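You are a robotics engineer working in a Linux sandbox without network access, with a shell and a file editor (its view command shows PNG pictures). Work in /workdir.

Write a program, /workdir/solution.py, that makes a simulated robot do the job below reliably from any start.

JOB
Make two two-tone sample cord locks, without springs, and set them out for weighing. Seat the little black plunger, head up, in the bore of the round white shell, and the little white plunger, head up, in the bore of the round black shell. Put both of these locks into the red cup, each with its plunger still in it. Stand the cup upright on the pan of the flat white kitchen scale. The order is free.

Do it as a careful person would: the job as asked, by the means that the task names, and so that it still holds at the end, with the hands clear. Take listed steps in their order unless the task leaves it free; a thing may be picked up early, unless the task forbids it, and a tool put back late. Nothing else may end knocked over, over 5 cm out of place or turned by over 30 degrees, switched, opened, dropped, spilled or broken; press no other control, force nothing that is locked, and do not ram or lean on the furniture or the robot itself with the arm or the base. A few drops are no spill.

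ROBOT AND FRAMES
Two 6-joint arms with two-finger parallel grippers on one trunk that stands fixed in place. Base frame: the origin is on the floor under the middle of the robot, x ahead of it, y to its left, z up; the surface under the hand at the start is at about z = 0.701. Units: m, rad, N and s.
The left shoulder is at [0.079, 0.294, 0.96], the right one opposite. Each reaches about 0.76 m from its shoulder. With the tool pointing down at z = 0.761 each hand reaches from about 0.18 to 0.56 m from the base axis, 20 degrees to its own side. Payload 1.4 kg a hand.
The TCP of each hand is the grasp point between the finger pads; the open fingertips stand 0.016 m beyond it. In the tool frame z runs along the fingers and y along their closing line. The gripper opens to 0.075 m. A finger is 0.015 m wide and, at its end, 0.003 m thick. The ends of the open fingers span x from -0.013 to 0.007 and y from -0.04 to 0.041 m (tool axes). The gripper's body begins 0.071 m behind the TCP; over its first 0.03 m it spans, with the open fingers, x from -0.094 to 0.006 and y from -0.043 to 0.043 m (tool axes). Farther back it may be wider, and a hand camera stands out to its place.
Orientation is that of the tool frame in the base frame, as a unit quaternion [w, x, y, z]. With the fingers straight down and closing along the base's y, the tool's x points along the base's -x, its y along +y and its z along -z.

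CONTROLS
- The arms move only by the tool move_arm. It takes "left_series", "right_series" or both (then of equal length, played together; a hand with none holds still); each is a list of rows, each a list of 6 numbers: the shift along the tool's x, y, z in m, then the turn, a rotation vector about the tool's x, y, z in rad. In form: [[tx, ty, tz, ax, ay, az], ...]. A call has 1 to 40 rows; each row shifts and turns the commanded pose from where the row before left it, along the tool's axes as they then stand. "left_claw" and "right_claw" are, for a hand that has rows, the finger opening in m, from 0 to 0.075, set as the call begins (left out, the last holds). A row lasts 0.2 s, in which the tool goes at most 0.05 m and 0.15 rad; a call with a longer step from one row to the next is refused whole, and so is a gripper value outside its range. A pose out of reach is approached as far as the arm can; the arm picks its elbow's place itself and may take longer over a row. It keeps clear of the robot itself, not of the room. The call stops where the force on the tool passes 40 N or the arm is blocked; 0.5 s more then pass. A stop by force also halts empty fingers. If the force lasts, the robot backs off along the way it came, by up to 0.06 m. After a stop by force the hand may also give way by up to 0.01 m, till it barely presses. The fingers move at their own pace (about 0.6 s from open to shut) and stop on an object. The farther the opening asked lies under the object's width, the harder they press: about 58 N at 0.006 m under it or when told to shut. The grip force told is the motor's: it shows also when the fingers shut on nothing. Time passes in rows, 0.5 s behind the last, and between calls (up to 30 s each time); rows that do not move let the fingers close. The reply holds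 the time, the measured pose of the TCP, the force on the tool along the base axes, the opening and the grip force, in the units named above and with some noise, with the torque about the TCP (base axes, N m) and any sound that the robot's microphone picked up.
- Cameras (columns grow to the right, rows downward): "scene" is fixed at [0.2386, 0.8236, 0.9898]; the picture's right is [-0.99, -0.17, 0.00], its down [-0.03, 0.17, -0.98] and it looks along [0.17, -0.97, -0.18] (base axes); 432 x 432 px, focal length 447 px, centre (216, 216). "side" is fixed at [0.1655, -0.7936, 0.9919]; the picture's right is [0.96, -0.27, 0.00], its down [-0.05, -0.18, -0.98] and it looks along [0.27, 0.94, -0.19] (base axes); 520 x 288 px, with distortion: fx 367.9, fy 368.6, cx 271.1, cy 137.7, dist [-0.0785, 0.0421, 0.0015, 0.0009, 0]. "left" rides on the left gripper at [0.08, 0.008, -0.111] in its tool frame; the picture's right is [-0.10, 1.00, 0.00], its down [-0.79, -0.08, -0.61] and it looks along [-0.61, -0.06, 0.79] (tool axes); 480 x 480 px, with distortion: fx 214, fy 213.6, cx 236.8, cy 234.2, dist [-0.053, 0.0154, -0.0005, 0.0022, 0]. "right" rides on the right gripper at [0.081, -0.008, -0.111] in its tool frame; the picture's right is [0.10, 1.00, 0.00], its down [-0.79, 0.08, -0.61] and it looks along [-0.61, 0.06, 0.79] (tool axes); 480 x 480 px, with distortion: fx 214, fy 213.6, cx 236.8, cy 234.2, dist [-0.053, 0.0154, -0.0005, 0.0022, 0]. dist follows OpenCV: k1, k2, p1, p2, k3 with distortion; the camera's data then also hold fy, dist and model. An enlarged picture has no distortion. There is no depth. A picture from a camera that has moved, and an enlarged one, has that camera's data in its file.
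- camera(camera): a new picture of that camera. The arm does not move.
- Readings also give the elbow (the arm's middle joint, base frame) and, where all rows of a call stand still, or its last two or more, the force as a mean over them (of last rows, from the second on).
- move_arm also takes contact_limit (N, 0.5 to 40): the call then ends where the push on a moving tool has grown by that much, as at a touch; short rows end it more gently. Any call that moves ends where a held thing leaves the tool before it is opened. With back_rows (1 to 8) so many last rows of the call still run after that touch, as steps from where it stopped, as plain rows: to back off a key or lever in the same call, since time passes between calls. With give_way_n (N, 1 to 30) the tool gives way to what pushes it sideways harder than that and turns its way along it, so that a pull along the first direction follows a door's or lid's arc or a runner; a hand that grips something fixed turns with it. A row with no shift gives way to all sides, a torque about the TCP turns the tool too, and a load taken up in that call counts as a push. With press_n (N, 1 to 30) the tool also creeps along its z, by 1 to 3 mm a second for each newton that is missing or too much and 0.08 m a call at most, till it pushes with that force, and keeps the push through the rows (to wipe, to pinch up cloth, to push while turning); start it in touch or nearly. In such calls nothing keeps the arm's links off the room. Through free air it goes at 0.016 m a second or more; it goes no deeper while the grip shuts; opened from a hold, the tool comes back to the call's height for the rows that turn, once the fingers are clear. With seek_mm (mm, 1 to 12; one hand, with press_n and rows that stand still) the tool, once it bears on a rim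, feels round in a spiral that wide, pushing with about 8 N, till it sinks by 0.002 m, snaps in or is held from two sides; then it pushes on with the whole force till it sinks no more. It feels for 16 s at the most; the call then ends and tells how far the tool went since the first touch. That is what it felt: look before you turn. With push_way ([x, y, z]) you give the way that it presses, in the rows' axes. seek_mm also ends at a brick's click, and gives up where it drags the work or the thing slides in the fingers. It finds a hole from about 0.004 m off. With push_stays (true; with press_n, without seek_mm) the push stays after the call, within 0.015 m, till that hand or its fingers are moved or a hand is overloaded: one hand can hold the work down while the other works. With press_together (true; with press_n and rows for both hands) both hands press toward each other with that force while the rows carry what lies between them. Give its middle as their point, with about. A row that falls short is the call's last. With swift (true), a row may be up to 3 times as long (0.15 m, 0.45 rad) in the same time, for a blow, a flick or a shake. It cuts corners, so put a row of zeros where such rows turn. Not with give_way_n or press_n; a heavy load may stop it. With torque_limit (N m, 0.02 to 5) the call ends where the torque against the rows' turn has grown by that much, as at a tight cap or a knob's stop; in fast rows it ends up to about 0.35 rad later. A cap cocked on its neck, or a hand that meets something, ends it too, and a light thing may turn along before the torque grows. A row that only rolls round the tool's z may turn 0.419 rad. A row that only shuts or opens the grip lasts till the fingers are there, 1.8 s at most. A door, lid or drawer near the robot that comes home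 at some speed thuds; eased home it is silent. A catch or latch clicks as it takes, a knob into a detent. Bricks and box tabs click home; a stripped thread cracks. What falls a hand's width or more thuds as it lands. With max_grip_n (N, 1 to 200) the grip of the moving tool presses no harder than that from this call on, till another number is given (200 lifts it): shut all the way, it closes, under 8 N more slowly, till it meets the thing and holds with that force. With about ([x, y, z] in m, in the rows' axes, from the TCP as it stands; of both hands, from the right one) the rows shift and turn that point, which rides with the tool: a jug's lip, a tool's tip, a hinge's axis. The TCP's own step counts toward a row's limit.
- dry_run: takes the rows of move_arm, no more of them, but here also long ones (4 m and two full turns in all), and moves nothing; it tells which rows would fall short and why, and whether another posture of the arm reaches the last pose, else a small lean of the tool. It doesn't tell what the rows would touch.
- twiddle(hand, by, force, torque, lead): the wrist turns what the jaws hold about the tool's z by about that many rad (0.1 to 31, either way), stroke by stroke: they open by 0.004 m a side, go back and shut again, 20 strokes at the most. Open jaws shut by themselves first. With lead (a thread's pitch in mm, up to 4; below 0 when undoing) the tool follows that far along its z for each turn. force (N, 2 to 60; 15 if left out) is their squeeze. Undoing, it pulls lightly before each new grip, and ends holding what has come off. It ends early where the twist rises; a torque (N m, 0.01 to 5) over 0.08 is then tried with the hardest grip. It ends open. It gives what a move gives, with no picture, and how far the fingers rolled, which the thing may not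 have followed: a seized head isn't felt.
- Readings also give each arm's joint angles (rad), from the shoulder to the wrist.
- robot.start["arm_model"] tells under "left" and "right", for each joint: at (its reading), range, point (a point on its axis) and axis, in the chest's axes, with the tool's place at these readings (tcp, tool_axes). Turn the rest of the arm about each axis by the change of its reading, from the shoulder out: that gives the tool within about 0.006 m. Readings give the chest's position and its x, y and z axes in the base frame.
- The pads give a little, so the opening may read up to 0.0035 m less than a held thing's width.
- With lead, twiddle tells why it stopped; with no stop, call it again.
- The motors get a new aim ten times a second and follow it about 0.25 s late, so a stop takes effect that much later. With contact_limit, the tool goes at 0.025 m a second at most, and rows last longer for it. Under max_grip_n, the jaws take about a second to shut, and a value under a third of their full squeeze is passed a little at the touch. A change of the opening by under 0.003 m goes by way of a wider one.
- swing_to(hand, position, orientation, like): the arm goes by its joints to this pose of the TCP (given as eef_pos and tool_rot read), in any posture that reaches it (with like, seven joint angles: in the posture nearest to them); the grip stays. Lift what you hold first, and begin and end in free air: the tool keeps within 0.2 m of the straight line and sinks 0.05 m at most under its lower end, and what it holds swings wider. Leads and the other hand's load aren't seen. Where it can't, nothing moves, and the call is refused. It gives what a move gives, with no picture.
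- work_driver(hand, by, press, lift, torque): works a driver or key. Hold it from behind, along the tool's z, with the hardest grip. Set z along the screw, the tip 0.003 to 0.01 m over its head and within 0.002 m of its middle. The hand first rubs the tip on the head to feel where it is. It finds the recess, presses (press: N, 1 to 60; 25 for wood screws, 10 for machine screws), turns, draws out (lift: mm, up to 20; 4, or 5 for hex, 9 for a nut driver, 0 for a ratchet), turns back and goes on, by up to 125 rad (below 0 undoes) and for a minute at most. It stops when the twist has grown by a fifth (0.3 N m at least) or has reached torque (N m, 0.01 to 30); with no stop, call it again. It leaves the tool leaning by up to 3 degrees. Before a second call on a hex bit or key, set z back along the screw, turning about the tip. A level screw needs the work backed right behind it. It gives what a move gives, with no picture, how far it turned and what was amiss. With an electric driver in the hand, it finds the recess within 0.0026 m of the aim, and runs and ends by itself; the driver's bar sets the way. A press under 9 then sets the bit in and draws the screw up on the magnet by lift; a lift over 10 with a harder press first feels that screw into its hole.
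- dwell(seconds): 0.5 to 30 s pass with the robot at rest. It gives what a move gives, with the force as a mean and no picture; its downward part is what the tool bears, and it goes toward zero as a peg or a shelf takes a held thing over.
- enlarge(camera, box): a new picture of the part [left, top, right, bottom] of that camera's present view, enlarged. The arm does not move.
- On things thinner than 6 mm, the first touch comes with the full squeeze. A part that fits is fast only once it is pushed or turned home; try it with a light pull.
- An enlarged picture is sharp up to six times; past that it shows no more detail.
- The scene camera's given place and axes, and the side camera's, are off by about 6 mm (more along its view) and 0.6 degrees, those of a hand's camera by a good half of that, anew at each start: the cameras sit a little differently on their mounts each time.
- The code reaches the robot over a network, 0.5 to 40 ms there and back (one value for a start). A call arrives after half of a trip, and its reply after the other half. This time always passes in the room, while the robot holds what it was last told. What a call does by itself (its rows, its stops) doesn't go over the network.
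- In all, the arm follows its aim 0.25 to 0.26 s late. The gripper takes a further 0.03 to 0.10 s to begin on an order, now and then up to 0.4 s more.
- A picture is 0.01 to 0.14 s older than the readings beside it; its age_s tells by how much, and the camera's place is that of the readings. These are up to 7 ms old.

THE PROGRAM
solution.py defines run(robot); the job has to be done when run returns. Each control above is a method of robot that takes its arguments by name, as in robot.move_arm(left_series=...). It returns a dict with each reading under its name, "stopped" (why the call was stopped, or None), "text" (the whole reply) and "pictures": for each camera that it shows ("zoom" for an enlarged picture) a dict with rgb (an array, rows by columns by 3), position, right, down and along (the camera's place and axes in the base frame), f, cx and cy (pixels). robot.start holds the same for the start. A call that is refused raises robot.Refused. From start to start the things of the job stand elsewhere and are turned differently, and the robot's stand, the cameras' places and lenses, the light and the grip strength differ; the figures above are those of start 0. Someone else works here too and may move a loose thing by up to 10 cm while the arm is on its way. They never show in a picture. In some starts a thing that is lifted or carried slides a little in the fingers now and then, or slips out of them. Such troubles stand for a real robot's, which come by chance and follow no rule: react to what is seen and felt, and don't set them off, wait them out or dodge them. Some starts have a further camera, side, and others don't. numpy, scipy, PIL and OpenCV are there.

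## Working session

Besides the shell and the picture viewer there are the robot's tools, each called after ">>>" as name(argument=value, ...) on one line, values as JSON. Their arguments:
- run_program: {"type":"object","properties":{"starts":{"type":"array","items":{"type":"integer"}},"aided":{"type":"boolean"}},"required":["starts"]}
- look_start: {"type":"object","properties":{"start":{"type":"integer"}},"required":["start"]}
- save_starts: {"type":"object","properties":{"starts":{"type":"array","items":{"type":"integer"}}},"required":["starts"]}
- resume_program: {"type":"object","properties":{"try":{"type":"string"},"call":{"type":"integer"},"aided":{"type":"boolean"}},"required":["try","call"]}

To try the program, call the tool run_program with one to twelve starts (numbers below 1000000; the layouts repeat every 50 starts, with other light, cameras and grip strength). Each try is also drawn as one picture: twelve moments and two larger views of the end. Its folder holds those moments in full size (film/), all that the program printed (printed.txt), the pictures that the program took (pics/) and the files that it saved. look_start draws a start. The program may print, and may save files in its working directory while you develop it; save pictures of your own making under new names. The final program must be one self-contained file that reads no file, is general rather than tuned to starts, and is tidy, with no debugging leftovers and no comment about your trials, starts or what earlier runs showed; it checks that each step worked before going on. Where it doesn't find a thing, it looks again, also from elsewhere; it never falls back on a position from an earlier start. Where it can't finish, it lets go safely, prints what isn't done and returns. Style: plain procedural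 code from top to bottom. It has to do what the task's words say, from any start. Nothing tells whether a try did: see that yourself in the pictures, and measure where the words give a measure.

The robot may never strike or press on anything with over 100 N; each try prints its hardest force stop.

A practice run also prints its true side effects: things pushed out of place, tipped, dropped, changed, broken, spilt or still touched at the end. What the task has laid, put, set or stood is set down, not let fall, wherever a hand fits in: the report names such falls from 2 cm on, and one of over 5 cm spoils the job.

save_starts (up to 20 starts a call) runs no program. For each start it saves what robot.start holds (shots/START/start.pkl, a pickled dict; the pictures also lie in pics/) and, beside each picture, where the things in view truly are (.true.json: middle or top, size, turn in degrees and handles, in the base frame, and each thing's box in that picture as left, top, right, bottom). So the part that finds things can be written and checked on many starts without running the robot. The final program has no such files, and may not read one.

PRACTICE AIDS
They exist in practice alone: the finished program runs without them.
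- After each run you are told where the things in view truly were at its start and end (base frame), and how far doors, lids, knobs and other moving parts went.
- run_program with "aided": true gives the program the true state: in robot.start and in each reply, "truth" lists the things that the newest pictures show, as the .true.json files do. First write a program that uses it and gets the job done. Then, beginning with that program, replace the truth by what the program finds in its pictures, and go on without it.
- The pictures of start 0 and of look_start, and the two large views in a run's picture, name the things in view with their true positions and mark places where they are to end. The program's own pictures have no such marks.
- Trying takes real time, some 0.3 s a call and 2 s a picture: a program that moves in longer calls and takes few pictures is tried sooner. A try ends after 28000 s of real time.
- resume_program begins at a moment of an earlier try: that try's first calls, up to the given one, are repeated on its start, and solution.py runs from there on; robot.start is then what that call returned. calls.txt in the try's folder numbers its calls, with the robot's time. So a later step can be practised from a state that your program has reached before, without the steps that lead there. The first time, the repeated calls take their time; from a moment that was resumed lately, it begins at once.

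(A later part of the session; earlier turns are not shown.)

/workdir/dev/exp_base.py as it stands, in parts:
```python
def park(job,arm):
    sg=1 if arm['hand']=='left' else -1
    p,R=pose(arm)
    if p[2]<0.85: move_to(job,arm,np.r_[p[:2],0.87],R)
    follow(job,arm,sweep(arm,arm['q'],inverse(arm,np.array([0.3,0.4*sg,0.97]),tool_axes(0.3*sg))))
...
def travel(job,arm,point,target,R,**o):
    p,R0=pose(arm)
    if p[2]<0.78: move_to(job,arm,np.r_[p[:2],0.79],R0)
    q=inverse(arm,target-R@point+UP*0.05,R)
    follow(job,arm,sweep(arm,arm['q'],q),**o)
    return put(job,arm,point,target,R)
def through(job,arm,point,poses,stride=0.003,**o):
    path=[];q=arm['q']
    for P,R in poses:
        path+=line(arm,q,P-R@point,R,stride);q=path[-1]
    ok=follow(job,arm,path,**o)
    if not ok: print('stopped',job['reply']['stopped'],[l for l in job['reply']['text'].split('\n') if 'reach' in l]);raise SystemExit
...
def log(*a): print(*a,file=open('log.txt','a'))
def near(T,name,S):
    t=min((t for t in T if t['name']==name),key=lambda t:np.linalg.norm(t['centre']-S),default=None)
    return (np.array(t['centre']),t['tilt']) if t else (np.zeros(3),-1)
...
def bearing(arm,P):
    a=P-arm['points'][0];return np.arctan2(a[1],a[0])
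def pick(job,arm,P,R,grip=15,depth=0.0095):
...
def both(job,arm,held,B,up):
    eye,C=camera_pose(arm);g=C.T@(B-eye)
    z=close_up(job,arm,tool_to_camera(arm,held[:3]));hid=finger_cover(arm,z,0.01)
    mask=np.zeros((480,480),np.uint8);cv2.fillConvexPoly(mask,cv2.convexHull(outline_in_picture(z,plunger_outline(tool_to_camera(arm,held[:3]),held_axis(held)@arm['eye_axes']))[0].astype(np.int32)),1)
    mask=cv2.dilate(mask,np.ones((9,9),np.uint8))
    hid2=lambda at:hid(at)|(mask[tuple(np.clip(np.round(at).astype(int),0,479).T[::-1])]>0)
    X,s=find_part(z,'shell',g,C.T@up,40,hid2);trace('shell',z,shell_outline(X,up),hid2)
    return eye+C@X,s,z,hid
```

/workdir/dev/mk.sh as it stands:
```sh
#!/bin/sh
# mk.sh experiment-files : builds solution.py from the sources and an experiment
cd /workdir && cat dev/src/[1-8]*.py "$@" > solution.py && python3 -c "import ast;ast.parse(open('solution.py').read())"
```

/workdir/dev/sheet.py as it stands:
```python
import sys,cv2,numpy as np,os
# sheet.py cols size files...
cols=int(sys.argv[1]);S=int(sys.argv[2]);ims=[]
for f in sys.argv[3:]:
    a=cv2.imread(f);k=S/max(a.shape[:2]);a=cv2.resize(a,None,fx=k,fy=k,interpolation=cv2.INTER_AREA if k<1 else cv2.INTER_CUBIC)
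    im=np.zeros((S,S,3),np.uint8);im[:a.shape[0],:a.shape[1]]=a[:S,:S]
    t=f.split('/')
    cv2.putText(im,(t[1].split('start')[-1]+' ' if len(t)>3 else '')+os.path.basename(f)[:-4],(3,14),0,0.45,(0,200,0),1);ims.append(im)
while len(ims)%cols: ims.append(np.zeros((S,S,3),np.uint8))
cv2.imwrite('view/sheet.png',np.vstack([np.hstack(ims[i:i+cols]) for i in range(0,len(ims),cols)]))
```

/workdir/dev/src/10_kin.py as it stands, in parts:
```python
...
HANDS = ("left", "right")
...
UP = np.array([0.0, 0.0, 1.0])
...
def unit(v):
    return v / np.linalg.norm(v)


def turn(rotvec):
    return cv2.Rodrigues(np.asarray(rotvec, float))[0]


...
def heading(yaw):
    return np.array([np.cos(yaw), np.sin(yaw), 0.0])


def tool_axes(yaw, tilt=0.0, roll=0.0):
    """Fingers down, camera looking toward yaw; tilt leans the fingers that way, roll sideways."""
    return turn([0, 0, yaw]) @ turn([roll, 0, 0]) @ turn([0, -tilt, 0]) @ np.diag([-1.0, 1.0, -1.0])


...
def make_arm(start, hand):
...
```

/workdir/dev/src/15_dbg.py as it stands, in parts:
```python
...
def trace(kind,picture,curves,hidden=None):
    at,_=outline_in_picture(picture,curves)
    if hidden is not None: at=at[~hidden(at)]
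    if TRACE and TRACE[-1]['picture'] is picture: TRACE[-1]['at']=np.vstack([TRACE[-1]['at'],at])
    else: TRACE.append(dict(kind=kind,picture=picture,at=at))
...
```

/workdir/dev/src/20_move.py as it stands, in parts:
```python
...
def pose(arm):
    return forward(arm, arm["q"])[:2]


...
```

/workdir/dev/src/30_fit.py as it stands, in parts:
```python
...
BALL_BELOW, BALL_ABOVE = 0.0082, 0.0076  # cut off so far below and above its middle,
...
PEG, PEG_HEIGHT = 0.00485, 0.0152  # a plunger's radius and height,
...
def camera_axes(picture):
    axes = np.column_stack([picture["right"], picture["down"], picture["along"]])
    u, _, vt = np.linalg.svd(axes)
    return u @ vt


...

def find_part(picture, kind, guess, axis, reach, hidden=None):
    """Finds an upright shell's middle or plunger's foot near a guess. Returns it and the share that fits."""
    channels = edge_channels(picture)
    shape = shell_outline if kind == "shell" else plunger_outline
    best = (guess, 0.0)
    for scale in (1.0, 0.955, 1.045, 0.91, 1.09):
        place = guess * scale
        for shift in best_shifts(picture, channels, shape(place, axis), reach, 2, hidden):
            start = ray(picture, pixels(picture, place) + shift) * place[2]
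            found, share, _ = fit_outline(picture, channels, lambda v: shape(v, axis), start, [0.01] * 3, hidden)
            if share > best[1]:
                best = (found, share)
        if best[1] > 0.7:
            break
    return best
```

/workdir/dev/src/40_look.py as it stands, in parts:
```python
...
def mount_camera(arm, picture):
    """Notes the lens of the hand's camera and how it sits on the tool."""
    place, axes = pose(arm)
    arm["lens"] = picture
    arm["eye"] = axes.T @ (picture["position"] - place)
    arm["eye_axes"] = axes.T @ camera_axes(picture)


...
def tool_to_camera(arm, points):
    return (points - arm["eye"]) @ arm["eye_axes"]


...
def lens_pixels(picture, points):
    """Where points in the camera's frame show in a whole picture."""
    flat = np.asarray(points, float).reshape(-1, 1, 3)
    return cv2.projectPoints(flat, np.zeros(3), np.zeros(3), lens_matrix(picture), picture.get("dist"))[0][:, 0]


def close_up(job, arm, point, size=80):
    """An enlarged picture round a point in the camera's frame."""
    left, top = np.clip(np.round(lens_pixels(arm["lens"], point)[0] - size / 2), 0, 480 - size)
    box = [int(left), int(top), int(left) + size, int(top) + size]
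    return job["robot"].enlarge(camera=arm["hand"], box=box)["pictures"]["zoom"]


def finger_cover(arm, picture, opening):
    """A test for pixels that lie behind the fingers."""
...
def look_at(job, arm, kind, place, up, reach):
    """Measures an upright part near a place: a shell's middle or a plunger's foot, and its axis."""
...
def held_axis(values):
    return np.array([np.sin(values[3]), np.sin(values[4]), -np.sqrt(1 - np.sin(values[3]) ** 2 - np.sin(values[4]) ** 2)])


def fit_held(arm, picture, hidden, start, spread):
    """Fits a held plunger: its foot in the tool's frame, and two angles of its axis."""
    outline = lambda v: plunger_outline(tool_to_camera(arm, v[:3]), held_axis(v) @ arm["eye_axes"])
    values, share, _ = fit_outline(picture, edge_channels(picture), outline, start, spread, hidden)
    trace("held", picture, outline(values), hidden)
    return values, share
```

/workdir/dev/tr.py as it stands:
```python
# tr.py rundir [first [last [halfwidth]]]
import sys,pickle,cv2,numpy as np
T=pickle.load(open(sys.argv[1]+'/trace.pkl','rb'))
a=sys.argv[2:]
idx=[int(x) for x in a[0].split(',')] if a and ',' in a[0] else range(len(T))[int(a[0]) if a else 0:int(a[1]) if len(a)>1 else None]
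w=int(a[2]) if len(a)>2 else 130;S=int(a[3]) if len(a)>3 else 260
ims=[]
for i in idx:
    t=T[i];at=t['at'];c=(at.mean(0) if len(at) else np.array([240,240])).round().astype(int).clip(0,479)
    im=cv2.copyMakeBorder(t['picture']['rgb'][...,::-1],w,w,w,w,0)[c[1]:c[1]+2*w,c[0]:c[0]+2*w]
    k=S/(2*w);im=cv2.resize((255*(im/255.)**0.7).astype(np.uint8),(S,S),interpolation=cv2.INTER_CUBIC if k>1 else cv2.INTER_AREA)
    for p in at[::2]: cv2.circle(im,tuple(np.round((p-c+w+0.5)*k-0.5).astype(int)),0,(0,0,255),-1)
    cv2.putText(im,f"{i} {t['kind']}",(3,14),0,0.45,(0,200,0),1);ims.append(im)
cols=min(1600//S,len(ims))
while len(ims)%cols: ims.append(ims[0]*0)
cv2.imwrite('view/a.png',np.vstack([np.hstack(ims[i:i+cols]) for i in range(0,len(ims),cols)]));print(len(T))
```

>>> run_program(starts=[0,4], aided=true)

```text
start 0: the program ran to its end; ended at 129 s after 174 calls; force stops 0; side effects: plunger is still touched; picture: runs/016_start0/film.png
truly, at the start (base frame, m): cord lock plunger middle [0.312, -0.017, 0.709], turned -18.0 degrees; shell bore top [0.344, 0.056, 0.702], turned -69.0 degrees; cord lock plunger middle [0.287, -0.134, 0.709], turned 135.0 degrees; shell bore top [0.244, 0.106, 0.702], turned -97.0 degrees; cord lock shell middle [0.244, 0.106, 0.709], turned -97.0 degrees; red cup for rejects middle [0.46, 0.14, 0.734], turned -90.0 degrees; cord lock shell middle [0.344, 0.056, 0.709], turned -69.0 degrees; kitchen scale pan top [0.658, 0.11, 0.719], turned -90.0 degrees; cord lock middle [0.458, 0.279, 0.718], turned 20.0 degrees; cord lock middle [0.473, 0.259, 0.718], turned -3.0 degrees; captive push button middle [0.459, 0.301, 0.724], slid to -0.0 (shut 0.0, open 0.003); cord lock middle [0.491, 0.259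, 0.718], turned -14.0 degrees; cord lock middle [0.459, 0.301, 0.717], turned -157.0 degrees; captive push button middle [0.493, 0.266, 0.716], slid to -0.0 (shut 0.0, open 0.003); cord lock middle [0.489, 0.298, 0.718], turned 122.0 degrees; cord lock middle [0.463, 0.326, 0.718], turned 151.0 degrees
truly, at the end (base frame, m): cord lock plunger middle [0.355, 0.057, 0.738], turned 1.0 degrees; shell bore top [0.338, 0.06, 0.702], turned -72.0 degrees; cord lock plunger middle [0.287, -0.134, 0.709], turned 135.0 degrees; shell bore top [0.244, 0.106, 0.702], turned -97.0 degrees; cord lock shell middle [0.244, 0.106, 0.709], turned -97.0 degrees; red cup for rejects middle [0.46, 0.14, 0.734], turned -90.0 degrees; cord lock shell middle [0.338, 0.06, 0.709], turned -72.0 degrees; kitchen scale pan top [0.658, 0.11, 0.719], turned -90.0 degrees; small spring middle [0.388, 0.025, 0.703], turned -76.0 degrees; small spring middle [0.402, 0.033, 0.703], turned 48.0 degrees; small spring middle [0.406, 0.086, 0.703], turned -84.0 degrees; small spring middle [0.402, 0.094, 0.703], turned -145.0 degrees; small spring middle [0.418, 0.075, 0.703], turned 104.0 degrees; small spring middle [0.394, -0.066, 0.703], turned -161.0 degrees; kitchen scale tare button middle [0.554, 0.055, 0.72], slid to -0.0 (shut 0.0, open 0.002); cord lock middle [0.473, 0.259, 0.718], turned -3.0 degrees
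truly, parts that move: captive push button slides from 0 (shut) to 3 (open) mm: -0 at the start, -0 to -0 on the way, -0 at the end; kitchen scale tare button slides from 0 (shut) to 2 (open) mm: -0 at the start, -0 to -0 on the way, -0 at the end
0 oy 2 e1 [-1.6  0.8 -1.9] e2 [ 0.5  4.2 -0.7] seen [0.3 0.2 0.4] dz 14 tilts 23 3 | dz 16 tilts 4 0 slid [ 0.1 -0.3  0.9]
1 oy 2 e1 [-2.6  0.2  0.1] e2 [ 1.3  1.6 -0.9] seen [1.2 0.3 0.9] dz 13 tilts 24 7 | dz 15 tilts 5 0 slid [ 0.1 -0.1  0.3]
2 oy 0 e1 [-2.6  0.6 -0.1] e2 [0.4 0.8 0.9] seen [-0.7 -0.2  0.5] dz 15 tilts 24 0 | dz 13 tilts 6 1 slid [ 0.  -0.1  0.2]
3 oy 2 e1 [-2.1  0.2 -1. ] e2 [3.2 0.1 0. ] seen [ 0.5 -0.7  0.2] dz 15 tilts 24 0 | dz 14 tilts 7 0 slid [-0.   0.  -0.2]
4 oy 0 e1 [-1.8 -0.1 -1.2] e2 [ 1.3 -0.1 -0. ] seen [ 0.5 -0.4 -0. ] dz 15 tilts 25 0 | dz 14 tilts 6 0 slid [ 0.  -0.   0.1]
5 oy 0 e1 [-1.   0.4 -2.3] e2 [-0.7 -1.9 -0. ] seen [ 0.3  0.1 -0.3] dz 15 tilts 25 0 | dz 14 tilts 6 0 slid [ 0.  -0.   0.1]
6 oy 2 e1 [-2.8  0.8 -0. ] e2 [ 2.1 -1.1  0.6] seen [0.6 0.6 0.7] dz 15 tilts 25 0 | dz 13 tilts 7 11 slid [-0.   0.1 -0.3]
7 oy 0 e1 [-1.9  0.5 -2.6] e2 [ 0.2 -2.7 -0.2] seen [1.  0.5 0.4] dz 14 tilts 24 1 | dz 15 tilts 6 0 slid [-0.  0. -0.]
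8 oy -1 e1 [-3.2  0.7 -1.6] e2 [ 1.  -2.2 -0.4] seen [ 0.8 -0.6  0.9] dz 13 tilts 24 6 | dz 14 tilts 6 0 slid [ 0.   0.  -0.1]
9 oy -1 e1 [-2.4  0.6  0.4] e2 [-0.8 -1.9 -0.2] seen [ 0.4 -0.3  0.1] dz 15 tilts 24 0 | dz 13 tilts 5 0 slid [-0.   0.  -0.1]
10 oy 0 e1 [-3.1 -0.2 -1.6] e2 [-0.7 -2.7 -0.2] seen [ 0.8 -0.1  0.4] dz 14 tilts 24 0 | dz 14 tilts 6 0 slid [-0.   0.  -0.1]
11 oy 1 e1 [-2.5 -0.5 -2. ] e2 [-0.5 -0.1  0.7] seen [ 0.1 -0.4  0.7] dz 15 tilts 25 0 | dz 12 tilts 5 8 slid [ 0. -0. -0.]

start 4: the program ran to its end; ended at 124 s after 174 calls; force stops 0; side effects: white plunger is still touched; picture: runs/016_start4/film.png
truly, at the start (base frame, m): cord lock plunger middle [0.288, -0.077, 0.709], turned -18.0 degrees; shell bore top [0.245, 0.185, 0.702], turned -74.0 degrees; cord lock plunger middle [0.298, 0.069, 0.709], turned -80.0 degrees; shell bore top [0.319, 0.193, 0.702], turned -51.0 degrees; cord lock shell middle [0.319, 0.193, 0.709], turned -51.0 degrees; red cup for rejects middle [0.47, 0.197, 0.734], turned -179.0 degrees; cord lock shell middle [0.245, 0.185, 0.709], turned -74.0 degrees; kitchen scale pan top [0.658, 0.16, 0.719], turned -90.0 degrees; captive push button middle [0.459, 0.35, 0.724], slid to -0.0 (shut 0.0, open 0.003); cord lock middle [0.463, 0.376, 0.718], turned 151.0 degrees; cord lock middle [0.459, 0.35, 0.717], turned -157.0 degrees; cord lock middle [0.458, 0.329, 0.718], turned 20.0 degrees; cord lock middle [0.477, 0.398, 0.718], turned -66.0 degrees; cord lock middle [0.482, 0.374, 0.718], turned 180.0 degrees; captive push button middle [0.472, 0.317, 0.716], slid to -0.0 (shut 0.0, open 0.003); cord lock middle [0.473, 0.309, 0.718], turned -3.0 degrees
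truly, at the end (base frame, m): cord lock plunger middle [0.288, -0.077, 0.709], turned -18.0 degrees; shell bore top [0.245, 0.185, 0.702], turned -74.0 degrees; cord lock plunger middle [0.329, 0.2, 0.74], turned -53.0 degrees; shell bore top [0.314, 0.196, 0.702], turned -56.0 degrees; cord lock shell middle [0.314, 0.196, 0.709], turned -56.0 degrees; red cup for rejects middle [0.47, 0.197, 0.734], turned -179.0 degrees; cord lock shell middle [0.245, 0.185, 0.709], turned -74.0 degrees; kitchen scale pan top [0.658, 0.16, 0.719], turned -90.0 degrees; small spring middle [0.402, 0.144, 0.703], turned -145.0 degrees; small spring middle [0.418, 0.125, 0.703], turned 104.0 degrees; small spring middle [0.402, 0.083, 0.703], turned 48.0 degrees; small spring middle [0.388, 0.075, 0.703], turned -76.0 degrees; small spring middle [0.405, 0.076, 0.703], turned -121.0 degrees; small spring middle [0.396, 0.068, 0.703], turned -4.0 degrees; small spring middle [0.415, 0.076, 0.703], turned 47.0 degrees; small spring middle [0.414, 0.066, 0.703], turned 114.0 degrees
truly, parts that move: captive push button slides from 0 (shut) to 3 (open) mm: -0 at the start, -0 to -0 on the way, -0 at the end; kitchen scale tare button slides from 0 (shut) to 2 (open) mm: -0 at the start, -0 to -0 on the way, -0 at the end
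0 oy 1 e1 [-0.9  0.4  3.6] e2 [-0.7 -0.8 -0.4] seen [ 1.2 -0.5  0.6] dz 12 tilts 25 5 | dz 9 tilts 7 3 slid [-0.   0.2 -0.4]
1 oy 1 e1 [-0.9  0.4 -4.1] e2 [0.3 1.6 0.3] seen [ 2.6  0.1 -6.9] dz 19 tilts 26 0 | dz 14 tilts 7 1 slid [-0.   0.  -0.1]
2 oy 0 e1 [-0.6  0.7 -0.4] e2 [ 0.7 -0.4  1. ] seen [ 2.4 -0.  -8. ] dz 20 tilts 26 0 | dz 14 tilts 6 0 slid [-0.   0.1 -0.5]
3 oy 0 e1 [-1.1 -0.6  0.7] e2 [ 0.1 -1.1  0.5] seen [ 3.1 -0.  -7.3] dz 20 tilts 25 0 | dz 15 tilts 6 0 slid [ 0.   0.1 -0.6]
4 oy 0 e1 [-0.1  0.2 -3.7] e2 [ 2.   0.4 -0.1] seen [ 3.  -0.1 -7.8] dz 19 tilts 24 0 | dz 14 tilts 5 0 slid [-0.1  0.2 -0.3]
5 oy -1 e1 [-1.3  0.2 -0. ] e2 [ 1.6 -1.3 -1. ] seen [ 1.2  0.2 -3.7] dz 15 tilts 24 0 | dz 12 tilts 5 4 slid [-0.  -0.   0.4]
6 oy 0 e1 [-0.8 -0.3  1. ] e2 [-0.5  1.8  0.5] seen [ 1.7  0.7 -2.1] dz 16 tilts 24 0 | dz 11 tilts 4 12 slid [ 0.   0.  -0.2]
7 oy 1 e1 [-0.5  0.6  0. ] e2 [-0.2  0.5 -0. ] seen [ 1.1 -0.5 -2.9] dz 16 tilts 24 0 | dz 10 tilts 5 7 slid [-0.   0.  -0.1]
8 oy 2 e1 [-1.1 -0.7  0.4] e2 [0.3 0.3 0.1] seen [ 1.4 -0.4 -3. ] dz 16 tilts 23 0 | dz 13 tilts 4 5 slid [-0.   0.   0.1]
9 oy 0 e1 [-1.   0.6 -0.1] e2 [ 1.1 -0.6  0.3] seen [ 1.5  0.3 -3.8] dz 17 tilts 24 0 | dz 11 tilts 5 10 slid [-0.   0.1 -0.4]
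10 oy 0 e1 [-1.5 -0.3 -0.3] e2 [ 1.6 -0.3  0.5] seen [ 1.5 -0.3 -3.4] dz 17 tilts 23 0 | dz 11 tilts 5 11 slid [ 0.  -0.1  0.2]
11 oy 1 e1 [-1.6 -0.1  0.6] e2 [1.2 0.4 0.6] seen [ 1.5 -0.6 -3.7] dz 17 tilts 23 0 | dz 13 tilts 5 5 slid [-0.   0.1  0.1]
```

```bash
cd /workdir && python3 - <<'E'
import pickle
for r in (0,4):
    T=pickle.load(open(f'runs/016_start{r}/trace.pkl','rb'));print(len(T),[t['kind'][0] for t in T][:20])
E
python3 dev/tr.py runs/016_start4 17 29 130 266; cp view/a.png view/b.png; python3 dev/tr.py runs/016_start0 29 41 130 266; python3 -c "
import cv2,numpy as np
cv2.imwrite('view/a.png',np.vstack([cv2.imread('view/b.png'),cv2.imread('view/a.png')]))"
```

```text
77 ['p', 'p', 'p', 'p', 'h', 's', 's', 's', 's', 's', 'h', 's', 's', 's', 's', 's', 'h', 's', 's', 's']
77 ['p', 'p', 'p', 'p', 'h', 's', 's', 's', 's', 's', 'h', 's', 's', 's', 's', 's', 'h', 's', 's', 's']
77
77
```

View /workdir/view/a.png

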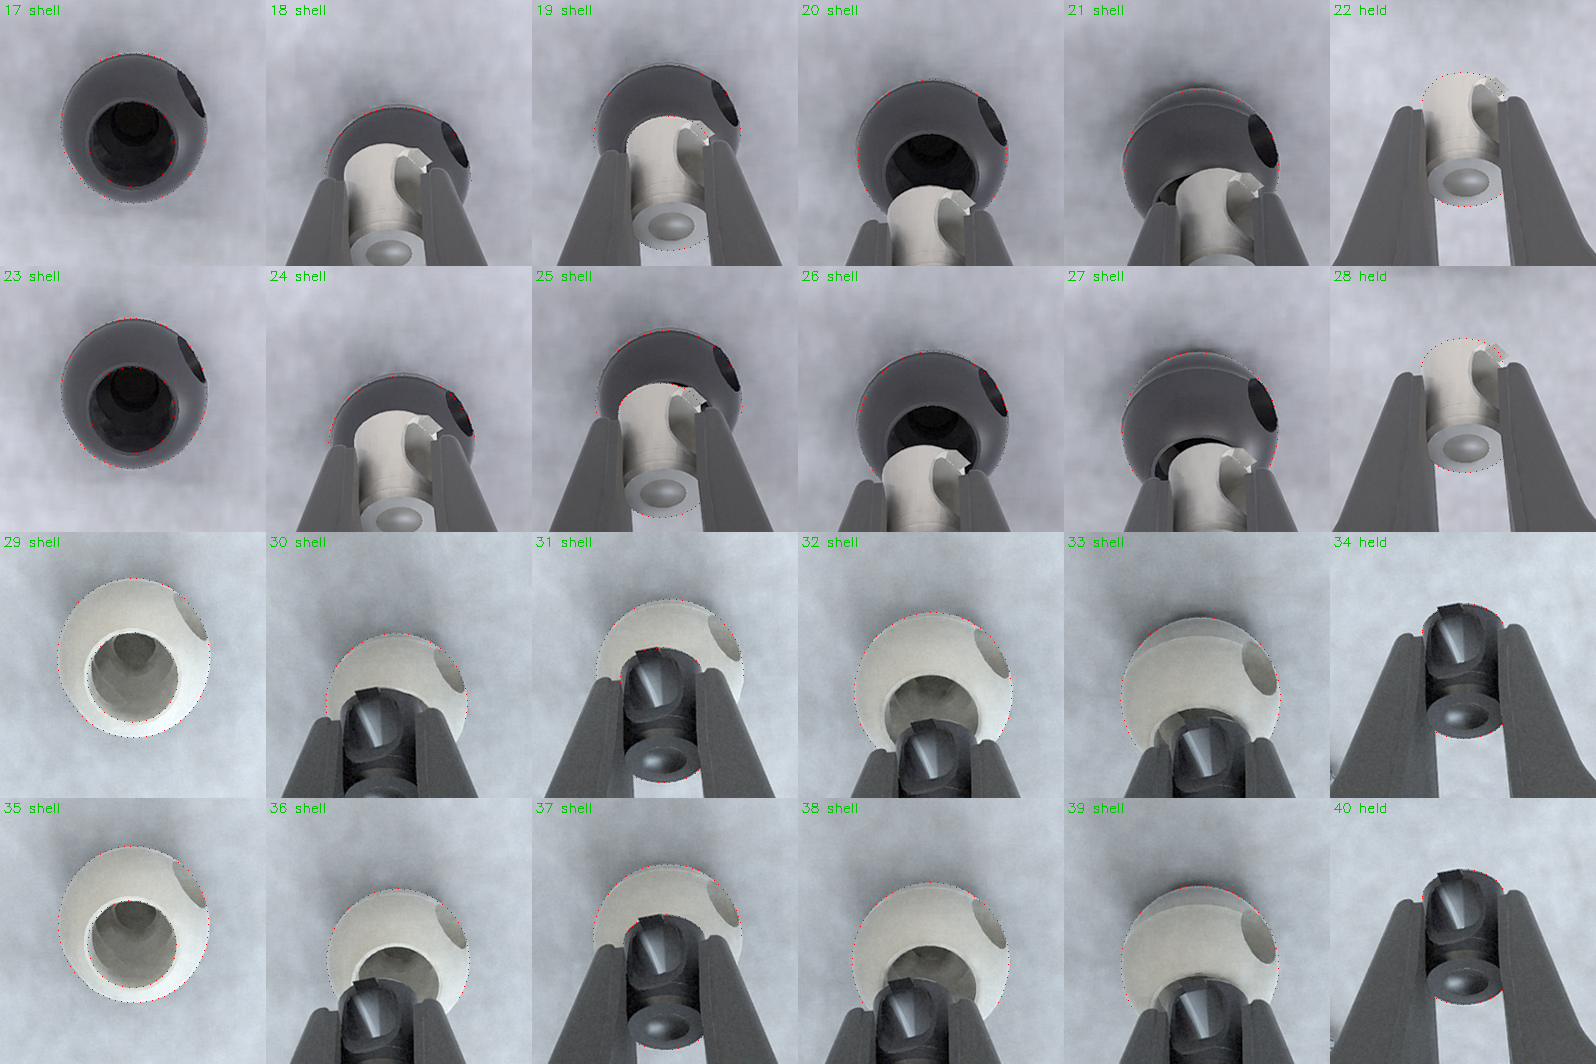

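```bash
cd /workdir && sed -n 66,88p runs/016_start0/calls.txt | tr '\n' ';'; cat > dev/exp_side.py <<'E'
def run(robot):
    P=np.array([0.341,0.058,0.722])
    for cam in ('scene','side'):
        r=robot.camera(camera=cam);c=r['pictures'][cam]
        t=min((t for t in r['truth'] if t['name']=='cord lock shell'),key=lambda t:np.linalg.norm(t['centre']-P))
        u,v=(t['box'][0]+t['box'][2])/2,t['box'][1]
        robot.enlarge(camera=cam,box=[int(u-20),int(v-20),int(u+20),int(v+20)])
    print([(t['centre'],t['tilt']) for t in r['truth'] if 'cord lock ' in t['name'] and np.linalg.norm(t['centre']-P)<0.04], r['left_contact_force'])
    # the right hand's camera from close by
    print(r['left_eef_pos'],r['right_eef_pos'],r['right_tool_rot'])
    R=tool_axes(1.1,0.9);q=Rotation.from_matrix(R).as_quat()[[3,0,1,2]]
    T=P-heading(1.1)*0.1+UP*0.01
    r=robot.swing_to(hand='right',position=[float(x) for x in T+UP*0.06],orientation=[float(x) for x in q])
    robot.move_arm(right_series=[[*map(float,R.T@UP*-0.03),0,0,0]]*2)
    r=robot.camera(camera='right');c=r['pictures']['right']
    t=min((t for t in r['truth'] if t['name']=='cord lock shell'),key=lambda t:np.linalg.norm(t['centre']-P))
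    u,v=(t['box'][0]+t['box'][2])/2,t['box'][3]
    robot.enlarge(camera='right',box=[int(u-25),int(v-25),int(u+25),int(v+25)])
E
dev/mk.sh dev/exp_side.py
```

```text
66 51.9 s move_arm;67 51.9 s enlarge;68 52.0 s camera;69 54.3 s move_arm;70 54.4 s enlarge;71 54.4 s enlarge;72 56.1 s move_arm;73 56.1 s enlarge;74 57.3 s move_arm;75 57.3 s enlarge;76 59.2 s move_arm;77 59.2 s enlarge;78 59.2 s camera;79 61.0 s move_arm;80 61.0 s enlarge;81 61.0 s camera;82 63.4 s move_arm;83 63.4 s enlarge;84 63.4 s enlarge;85 65.1 s move_arm;86 65.1 s enlarge;87 66.2 s move_arm;88 66.3 s enlarge;
```

>>> resume_program(try="016_start0", call=81, aided=true)

```text
start 0: the program crashed; ended at 61 s after 1 calls; force stops 0; side effects: plunger is still touched; picture: runs/017_start0/film.png
truly, at the start (base frame, m): cord lock plunger middle [0.312, -0.017, 0.709], turned -18.0 degrees; shell bore top [0.344, 0.056, 0.702], turned -69.0 degrees; cord lock plunger middle [0.287, -0.134, 0.709], turned 135.0 degrees; shell bore top [0.244, 0.106, 0.702], turned -97.0 degrees; cord lock shell middle [0.244, 0.106, 0.709], turned -97.0 degrees; red cup for rejects middle [0.46, 0.14, 0.734], turned -90.0 degrees; cord lock shell middle [0.344, 0.056, 0.709], turned -69.0 degrees; kitchen scale pan top [0.658, 0.11, 0.719], turned -90.0 degrees; cord lock middle [0.458, 0.279, 0.718], turned 20.0 degrees; cord lock middle [0.473, 0.259, 0.718], turned -3.0 degrees; captive push button middle [0.459, 0.301, 0.724], slid to -0.0 (shut 0.0, open 0.003); cord lock middle [0.491, 0.259, 0.718], turned -14.0 degrees; cord lock middle [0.459, 0.301, 0.717], turned -157.0 degrees; captive push button middle [0.493, 0.266, 0.716], slid to -0.0 (shut 0.0, open 0.003);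 cord lock middle [0.489, 0.298, 0.718], turned 122.0 degrees; cord lock middle [0.463, 0.326, 0.718], turned 151.0 degrees
truly, at the end (base frame, m): cord lock plunger middle [0.338, 0.061, 0.723], turned -1.0 degrees; shell bore top [0.338, 0.06, 0.702], turned -70.0 degrees; cord lock plunger middle [0.287, -0.134, 0.709], turned 135.0 degrees; shell bore top [0.244, 0.106, 0.702], turned -97.0 degrees; cord lock shell middle [0.244, 0.106, 0.709], turned -97.0 degrees; red cup for rejects middle [0.46, 0.14, 0.734], turned -90.0 degrees; cord lock shell middle [0.338, 0.06, 0.709], turned -70.0 degrees; kitchen scale pan top [0.658, 0.11, 0.719], turned -90.0 degrees; small spring middle [0.402, 0.094, 0.703], turned -145.0 degrees; small spring middle [0.406, 0.086, 0.703], turned -84.0 degrees; small spring middle [0.418, 0.075, 0.703], turned 104.0 degrees; small spring middle [0.394, -0.066, 0.703], turned -161.0 degrees; kitchen scale tare button middle [0.554, 0.055, 0.72], slid to -0.0 (shut 0.0, open 0.002); cord lock middle [0.473, 0.259, 0.718], turned -3.0 degrees; cord lock middle [0.491, 0.259, 0.718], turned -14.0 degrees; captive push button middle [0.493, 0.266, 0.716], slid to -0.0 (shut 0.0, open 0.003)
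truly, parts that move: captive push button slides from 0 (shut) to 3 (open) mm: -0 at the start, -0 to -0 on the way, -0 at the end; kitchen scale tare button slides from 0 (shut) to 2 (open) mm: -0 at the start, -0 to -0 on the way, -0 at the end
Traceback (most recent call last):
  File "solution.py", line 494, in run
    u,v=(t['box'][0]+t['box'][2])/2,t['box'][1]
         ~^^^^^^^
KeyError: 'box'
```

```bash
cd /workdir && cat > dev/exp_side.py <<'E'
def view(robot,cam,P,w):
    r=robot.camera(camera=cam);c=r['pictures'][cam]
    u,v=lens_pixels(c,camera_axes(c).T@(P-c['position']))[0]
    robot.enlarge(camera=cam,box=[int(u-w),int(v-w),int(u+w),int(v+w)])
    print([(t['centre'],t['tilt']) for t in r['truth'] if 'cord lock ' in t['name'] and np.linalg.norm(t['centre']-P)<0.04], r['left_contact_force'],r['left_eef_pos'])
    return r
def run(robot):
    P=np.array([0.338,0.06,0.72])
    view(robot,'side',P,20)
    R=tool_axes(1.1,0.9);q=Rotation.from_matrix(R).as_quat()[[3,0,1,2]]
    T=P-heading(1.1)*0.13+UP*0.01
    r=robot.swing_to(hand='right',position=[float(x) for x in T+UP*0.06],orientation=[float(x) for x in q])
    robot.move_arm(right_series=[[*map(float,R.T@UP*-0.03),0,0,0]]*2)
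    r=view(robot,'right',P,25)
    RL=Rotation.from_quat(np.array(r['left_tool_rot'])[[1,2,3,0]]).as_matrix()
    for k in range(2):
        robot.move_arm(left_series=[[*map(float,RL.T@UP*-0.002),0,0,0]]*2)
        view(robot,'right',P,25)
E
dev/mk.sh dev/exp_side.py
```

```text
(no output)
```

>>> resume_program(try="016_start0", call=81, aided=true)

```text
start 0: the program crashed; ended at 61 s after 2 calls; force stops 0; side effects: plunger is still touched; picture: runs/018_start0/film.png
truly, at the start (base frame, m): cord lock plunger middle [0.312, -0.017, 0.709], turned -18.0 degrees; shell bore top [0.344, 0.056, 0.702], turned -69.0 degrees; cord lock plunger middle [0.287, -0.134, 0.709], turned 135.0 degrees; shell bore top [0.244, 0.106, 0.702], turned -97.0 degrees; cord lock shell middle [0.244, 0.106, 0.709], turned -97.0 degrees; red cup for rejects middle [0.46, 0.14, 0.734], turned -90.0 degrees; cord lock shell middle [0.344, 0.056, 0.709], turned -69.0 degrees; kitchen scale pan top [0.658, 0.11, 0.719], turned -90.0 degrees; cord lock middle [0.458, 0.279, 0.718], turned 20.0 degrees; cord lock middle [0.473, 0.259, 0.718], turned -3.0 degrees; captive push button middle [0.459, 0.301, 0.724], slid to -0.0 (shut 0.0, open 0.003); cord lock middle [0.491, 0.259, 0.718], turned -14.0 degrees; cord lock middle [0.459, 0.301, 0.717], turned -157.0 degrees; captive push button middle [0.493, 0.266, 0.716], slid to -0.0 (shut 0.0, open 0.003); cord lock middle [0.489, 0.298, 0.718], turned 122.0 degrees; cord lock middle [0.463, 0.326, 0.718], turned 151.0 degrees
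truly, at the end (base frame, m): cord lock plunger middle [0.338, 0.061, 0.723], turned -1.0 degrees; shell bore top [0.338, 0.06, 0.702], turned -70.0 degrees; cord lock plunger middle [0.287, -0.134, 0.709], turned 135.0 degrees; shell bore top [0.244, 0.106, 0.702], turned -97.0 degrees; cord lock shell middle [0.244, 0.106, 0.709], turned -97.0 degrees; red cup for rejects middle [0.46, 0.14, 0.734], turned -90.0 degrees; cord lock shell middle [0.338, 0.06, 0.709], turned -70.0 degrees; kitchen scale pan top [0.658, 0.11, 0.719], turned -90.0 degrees; small spring middle [0.388, 0.025, 0.703], turned -76.0 degrees; small spring middle [0.402, 0.033, 0.703], turned 48.0 degrees; small spring middle [0.402, 0.094, 0.703], turned -145.0 degrees; small spring middle [0.406, 0.086, 0.703], turned -84.0 degrees; small spring middle [0.396, 0.018, 0.703], turned -4.0 degrees; small spring middle [0.405, 0.026, 0.703], turned -121.0 degrees; small spring middle [0.418, 0.075, 0.703], turned 104.0 degrees; small spring middle [0.421, 0.067, 0.703], turned 34.0 degrees
truly, parts that move: captive push button slides from 0 (shut) to 3 (open) mm: -0 at the start, -0 to -0 on the way, -0 at the end; kitchen scale tare button slides from 0 (shut) to 2 (open) mm: -0 at the start, -0 to -0 on the way, -0 at the end
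Traceback (most recent call last):
  File "solution.py", line 497, in run
    view(robot,'side',P,20)
    ~~~~^^^^^^^^^^^^^^^^^^^
  File "solution.py", line 493, in view
    print([(t['centre'],t['tilt']) for t in r['truth'] if 'cord lock ' in t['name'] and np.linalg.norm(t['centre']-P)<0.04], r['left_contact_force'],r['left_eef_pos'])
                                                                                                                             ~^^^^^^^^^^^^^^^^^^^^^^
KeyError: 'left_contact_force'
```

```bash
cd /workdir && python3 dev/sheet.py 4 400 $(ls runs/018_start0/pics/*zoom.png | tail -4)
```

```text
(no output)
```

View /workdir/view/sheet.png

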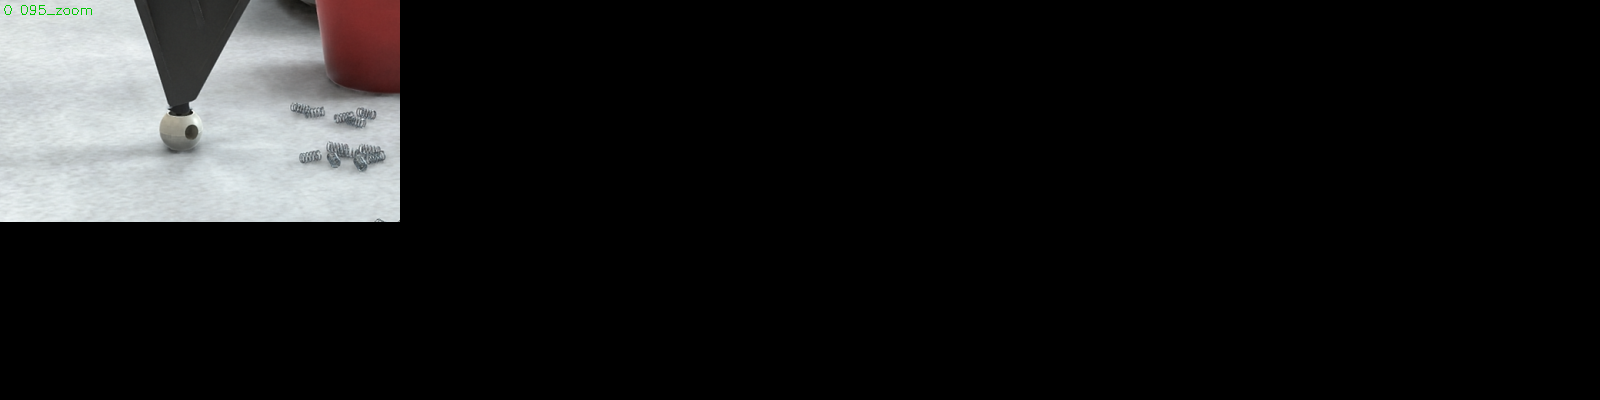

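```bash
cd /workdir && sed -i "s/, r\['left_contact_force'\],r\['left_eef_pos'\])/)/; s/    r=view(robot,'right',P,25)/    view(robot,'right',P,25);print(r['left_contact_force'],r['left_eef_pos'])/; s/        robot.move_arm(left_series=\(.*\))$/        r=robot.move_arm(left_series=\1);print(r['left_contact_force'],r['left_eef_pos'])/" dev/exp_side.py && dev/mk.sh dev/exp_side.py && tail -8 solution.py
```

```text
    T=P-heading(1.1)*0.13+UP*0.01
    r=robot.swing_to(hand='right',position=[float(x) for x in T+UP*0.06],orientation=[float(x) for x in q])
    robot.move_arm(right_series=[[*map(float,R.T@UP*-0.03),0,0,0]]*2)
    view(robot,'right',P,25);print(r['left_contact_force'],r['left_eef_pos'])
    RL=Rotation.from_quat(np.array(r['left_tool_rot'])[[1,2,3,0]]).as_matrix()
    for k in range(2):
        r=robot.move_arm(left_series=[[*map(float,RL.T@UP*-0.002),0,0,0]]*2);print(r['left_contact_force'],r['left_eef_pos'])
        view(robot,'right',P,25)
```

>>> resume_program(try="016_start0", call=81, aided=true)

```text
start 0: the program ran to its end; ended at 65 s after 12 calls; force stops 0; side effects: plunger is still touched; picture: runs/019_start0/film.png
truly, at the start (base frame, m): cord lock plunger middle [0.312, -0.017, 0.709], turned -18.0 degrees; shell bore top [0.344, 0.056, 0.702], turned -69.0 degrees; cord lock plunger middle [0.287, -0.134, 0.709], turned 135.0 degrees; shell bore top [0.244, 0.106, 0.702], turned -97.0 degrees; cord lock shell middle [0.244, 0.106, 0.709], turned -97.0 degrees; red cup for rejects middle [0.46, 0.14, 0.734], turned -90.0 degrees; cord lock shell middle [0.344, 0.056, 0.709], turned -69.0 degrees; kitchen scale pan top [0.658, 0.11, 0.719], turned -90.0 degrees; cord lock middle [0.458, 0.279, 0.718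], turned 20.0 degrees; cord lock middle [0.473, 0.259, 0.718], turned -3.0 degrees; captive push button middle [0.459, 0.301, 0.724], slid to -0.0 (shut 0.0, open 0.003); cord lock middle [0.491, 0.259, 0.718], turned -14.0 degrees; cord lock middle [0.459, 0.301, 0.717], turned -157.0 degrees; captive push button middle [0.493, 0.266, 0.716], slid to -0.0 (shut 0.0, open 0.003); cord lock middle [0.489, 0.298, 0.718], turned 122.0 degrees; cord lock middle [0.463, 0.326, 0.718], turned 151.0 degrees
truly, at the end (base frame, m): cord lock plunger middle [0.342, 0.057, 0.723], turned -1.0 degrees; shell bore top [0.338, 0.06, 0.702], turned -70.0 degrees; cord lock plunger middle [0.287, -0.134, 0.709], turned 135.0 degrees; shell bore top [0.244, 0.106, 0.702], turned -97.0 degrees; cord lock shell middle [0.244, 0.106, 0.709], turned -97.0 degrees; red cup for rejects middle [0.46, 0.14, 0.734], turned -90.0 degrees; cord lock shell middle [0.338, 0.06, 0.709], turned -70.0 degrees; kitchen scale pan top [0.658, 0.11, 0.719], turned -90.0 degrees; small spring middle [0.402, 0.094, 0.703], turned -145.0 degrees; small spring middle [0.406, 0.086, 0.703], turned -84.0 degrees; small spring middle [0.418, 0.075, 0.703], turned 104.0 degrees; small spring middle [0.394, -0.066, 0.703], turned -161.0 degrees; small spring middle [0.403, -0.069, 0.703], turned -159.0 degrees; small spring middle [0.425, -0.04, 0.703], turned -90.0 degrees; small spring middle [0.452, -0.01, 0.703], turned -179.0 degrees; kitchen scale tare button middle [0.554, 0.055, 0.72], slid to -0.0 (shut 0.0, open 0.002)
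truly, parts that move: captive push button slides from 0 (shut) to 3 (open) mm: -0 at the start, -0 to -0 on the way, -0 at the end; kitchen scale tare button slides from 0 (shut) to 2 (open) mm: -0 at the start, -0 to -0 on the way, -0 at the end
[([0.338, 0.061, 0.723], 6), ([0.338, 0.06, 0.709], 0)]
[([0.338, 0.061, 0.723], 6), ([0.338, 0.06, 0.709], 0)]
[3.5, -1.8, -1.7] [0.3359, 0.0634, 0.7374]
[1.3, 0.6, 0.4] [0.3382, 0.0614, 0.7374]
[([0.34, 0.059, 0.723], 5), ([0.338, 0.06, 0.709], 0)]
[0.3, 1.0, 1.4] [0.3397, 0.0596, 0.7372]
[([0.342, 0.057, 0.723], 5), ([0.338, 0.06, 0.709], 1)]
```

```bash
cd /workdir && python3 dev/sheet.py 3 480 $(ls runs/019_start0/pics/*zoom.png | tail -3)
```

```text
(no output)
```

View /workdir/view/sheet.png

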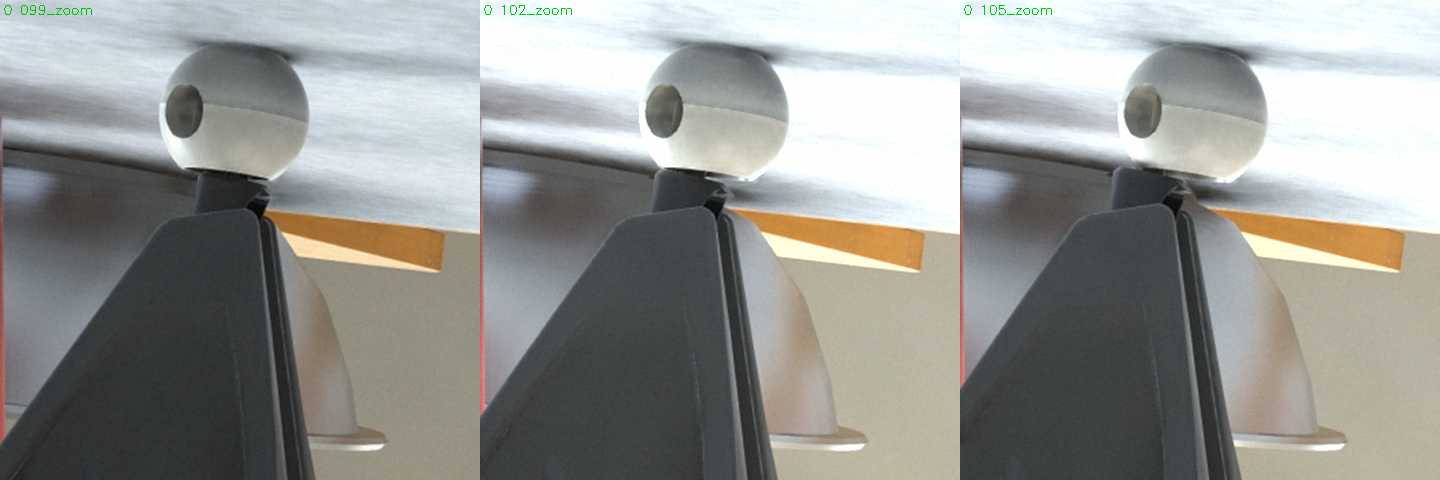

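```bash
cd /workdir
python3 - <<'E'
s=open('dev/src/30_fit.py').read()
s=s.replace("def find_part(picture, kind, guess, axis, reach, hidden=None):","def find_part(picture, kind, guess, axis, reach, hidden=None, depth_known=False):")
s=s.replace("for scale in (1.0, 0.955, 1.045, 0.91, 1.09):","spread = [0.01, 0.01, 0.0001 if depth_known else 0.01]\n    for scale in (1.0,) if depth_known else (1.0, 0.955, 1.045, 0.91, 1.09):")
s=s.replace("start, [0.01] * 3, hidden)","start, spread, hidden)")
open('dev/src/30_fit.py','w').write(s)
s=open('dev/exp_base.py').read()
s=s.replace("40,hid2);trace","40,hid2,True);trace")
open('dev/exp_base.py','w').write(s)
E
cat > dev/exp_t.py <<'E'
def run2(robot):
    job={'robot':robot};arms={h:make_arm(robot.start,h) for h in HANDS}
    for h in HANDS: mount_camera(arms[h],robot.start['pictures'][h]);park(job,arms[h])
    pl=[np.r_[t['centre'][:2],0.701] for t in robot.start['truth'] if t['name']=='cord lock plunger']
    sh=[np.r_[t['centre'][:2],0.7092] for t in robot.start['truth'] if t['name']=='cord lock shell']
    h='left';arm=arms[h];P=max(pl,key=lambda p:p[1]);S=min(sh,key=lambda p:abs(p[0]-0.33))
    rng=np.random.default_rng(int(P[0]*1e4))
    held=pick(job,arm,P,tool_axes(bearing(arm,P)+0.4,0.2))
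    yaw=bearing(arm,S)+0.3;R=tool_axes(yaw,0.2);hx=heading(yaw)
    travel(job,arm,held[:3],S+UP*0.02+hx*0.015,R)
    B,up=S,UP
    for trial in range(16):
        sg=1 if trial%2 else -1;TH=0.28
        f=look_at(job,arm,'shell',B,up,120);up=f['up'];B=f['place']
        if f['share']<0.5: print('no shell');break
        hx=unit(hx-up*(hx@up));w=sg*hx;hy=np.cross(up,w)
        R=pose(arm)[1];a=R@held_axis(held);foot=held[:3]+0.002*held_axis(held)
        R0=turn(np.cross(a,up)*np.arccos(a@up)/np.linalg.norm(np.cross(a,up)))@R;R1=turn(hy*TH)@R0
        low=lambda x,z,y=0:B+up*BALL_ABOVE+w*(x-PEG*np.cos(TH))+up*(z+PEG*np.sin(TH))+hy*y
        through(job,arm,foot,[(low(-0.004,0.014),R1),(low(0,0.005),R1)],0.01)
        B,s,z,hid=both(job,arm,held,B,up)
        p,R=pose(arm);e1=1000*np.array([w,hy,up])@(p+R@foot-low(0,0.005))
        oy=[0,0,0.0015,0.0015,0,0,-0.0015,-0.0015][trial%8]
        through(job,arm,foot,[(low(0.001,0,oy),R1),(low(0.0015,-0.004,oy),R1),(low(0.008,-0.007,oy),R1)],0.002)
        p,R=pose(arm);e2=1000*np.array([w,hy,up])@(p+R@foot-low(0,0))
        T=robot.camera(camera=h)['truth'];a,ta=near(T,'cord lock plunger',S);b,tb=near(T,'cord lock shell',S)
        msg=f'{sg:+d} oy {oy*1000:.1f} e1 {e1.round(1)} at {e2.round(1)} dz {1000*(a-b)[2]:.0f} t {ta} {tb}'
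        through(job,arm,foot,[(B+up*(BALL_ABOVE-0.009)+w*0.001+hy*oy,R0)],0.002)
        p,R=pose(arm);e3=1000*np.array([w,hy,up])@(p+R@foot-B-up*BALL_ABOVE)
        T=robot.camera(camera=h)['truth'];a,ta=near(T,'cord lock plunger',S);b,tb=near(T,'cord lock shell',S)
        msg+=f' | at {e3.round(1)} dz {1000*(a-b)[2]:.0f} t {ta} {tb}'
        through(job,arm,foot,[(p+R@foot+up*0.016,R0),(B+up*0.022+hx*0.018,R0)],0.005)
        z=close_up(job,arm,tool_to_camera(arm,held[:3]));hid=finger_cover(arm,z,0.01);h0=held
        held,s=fit_held(arm,z,hid,held,[0.002,0.001,0.001,0.07,0.01])
        print(msg.replace('  ',' '));log('slid',((held-h0)*[1000,1000,1000,57,57])[[0,2,3]].round(1))
E
dev/mk.sh dev/exp_base.py dev/exp_t.py
```

```text
(no output)
```

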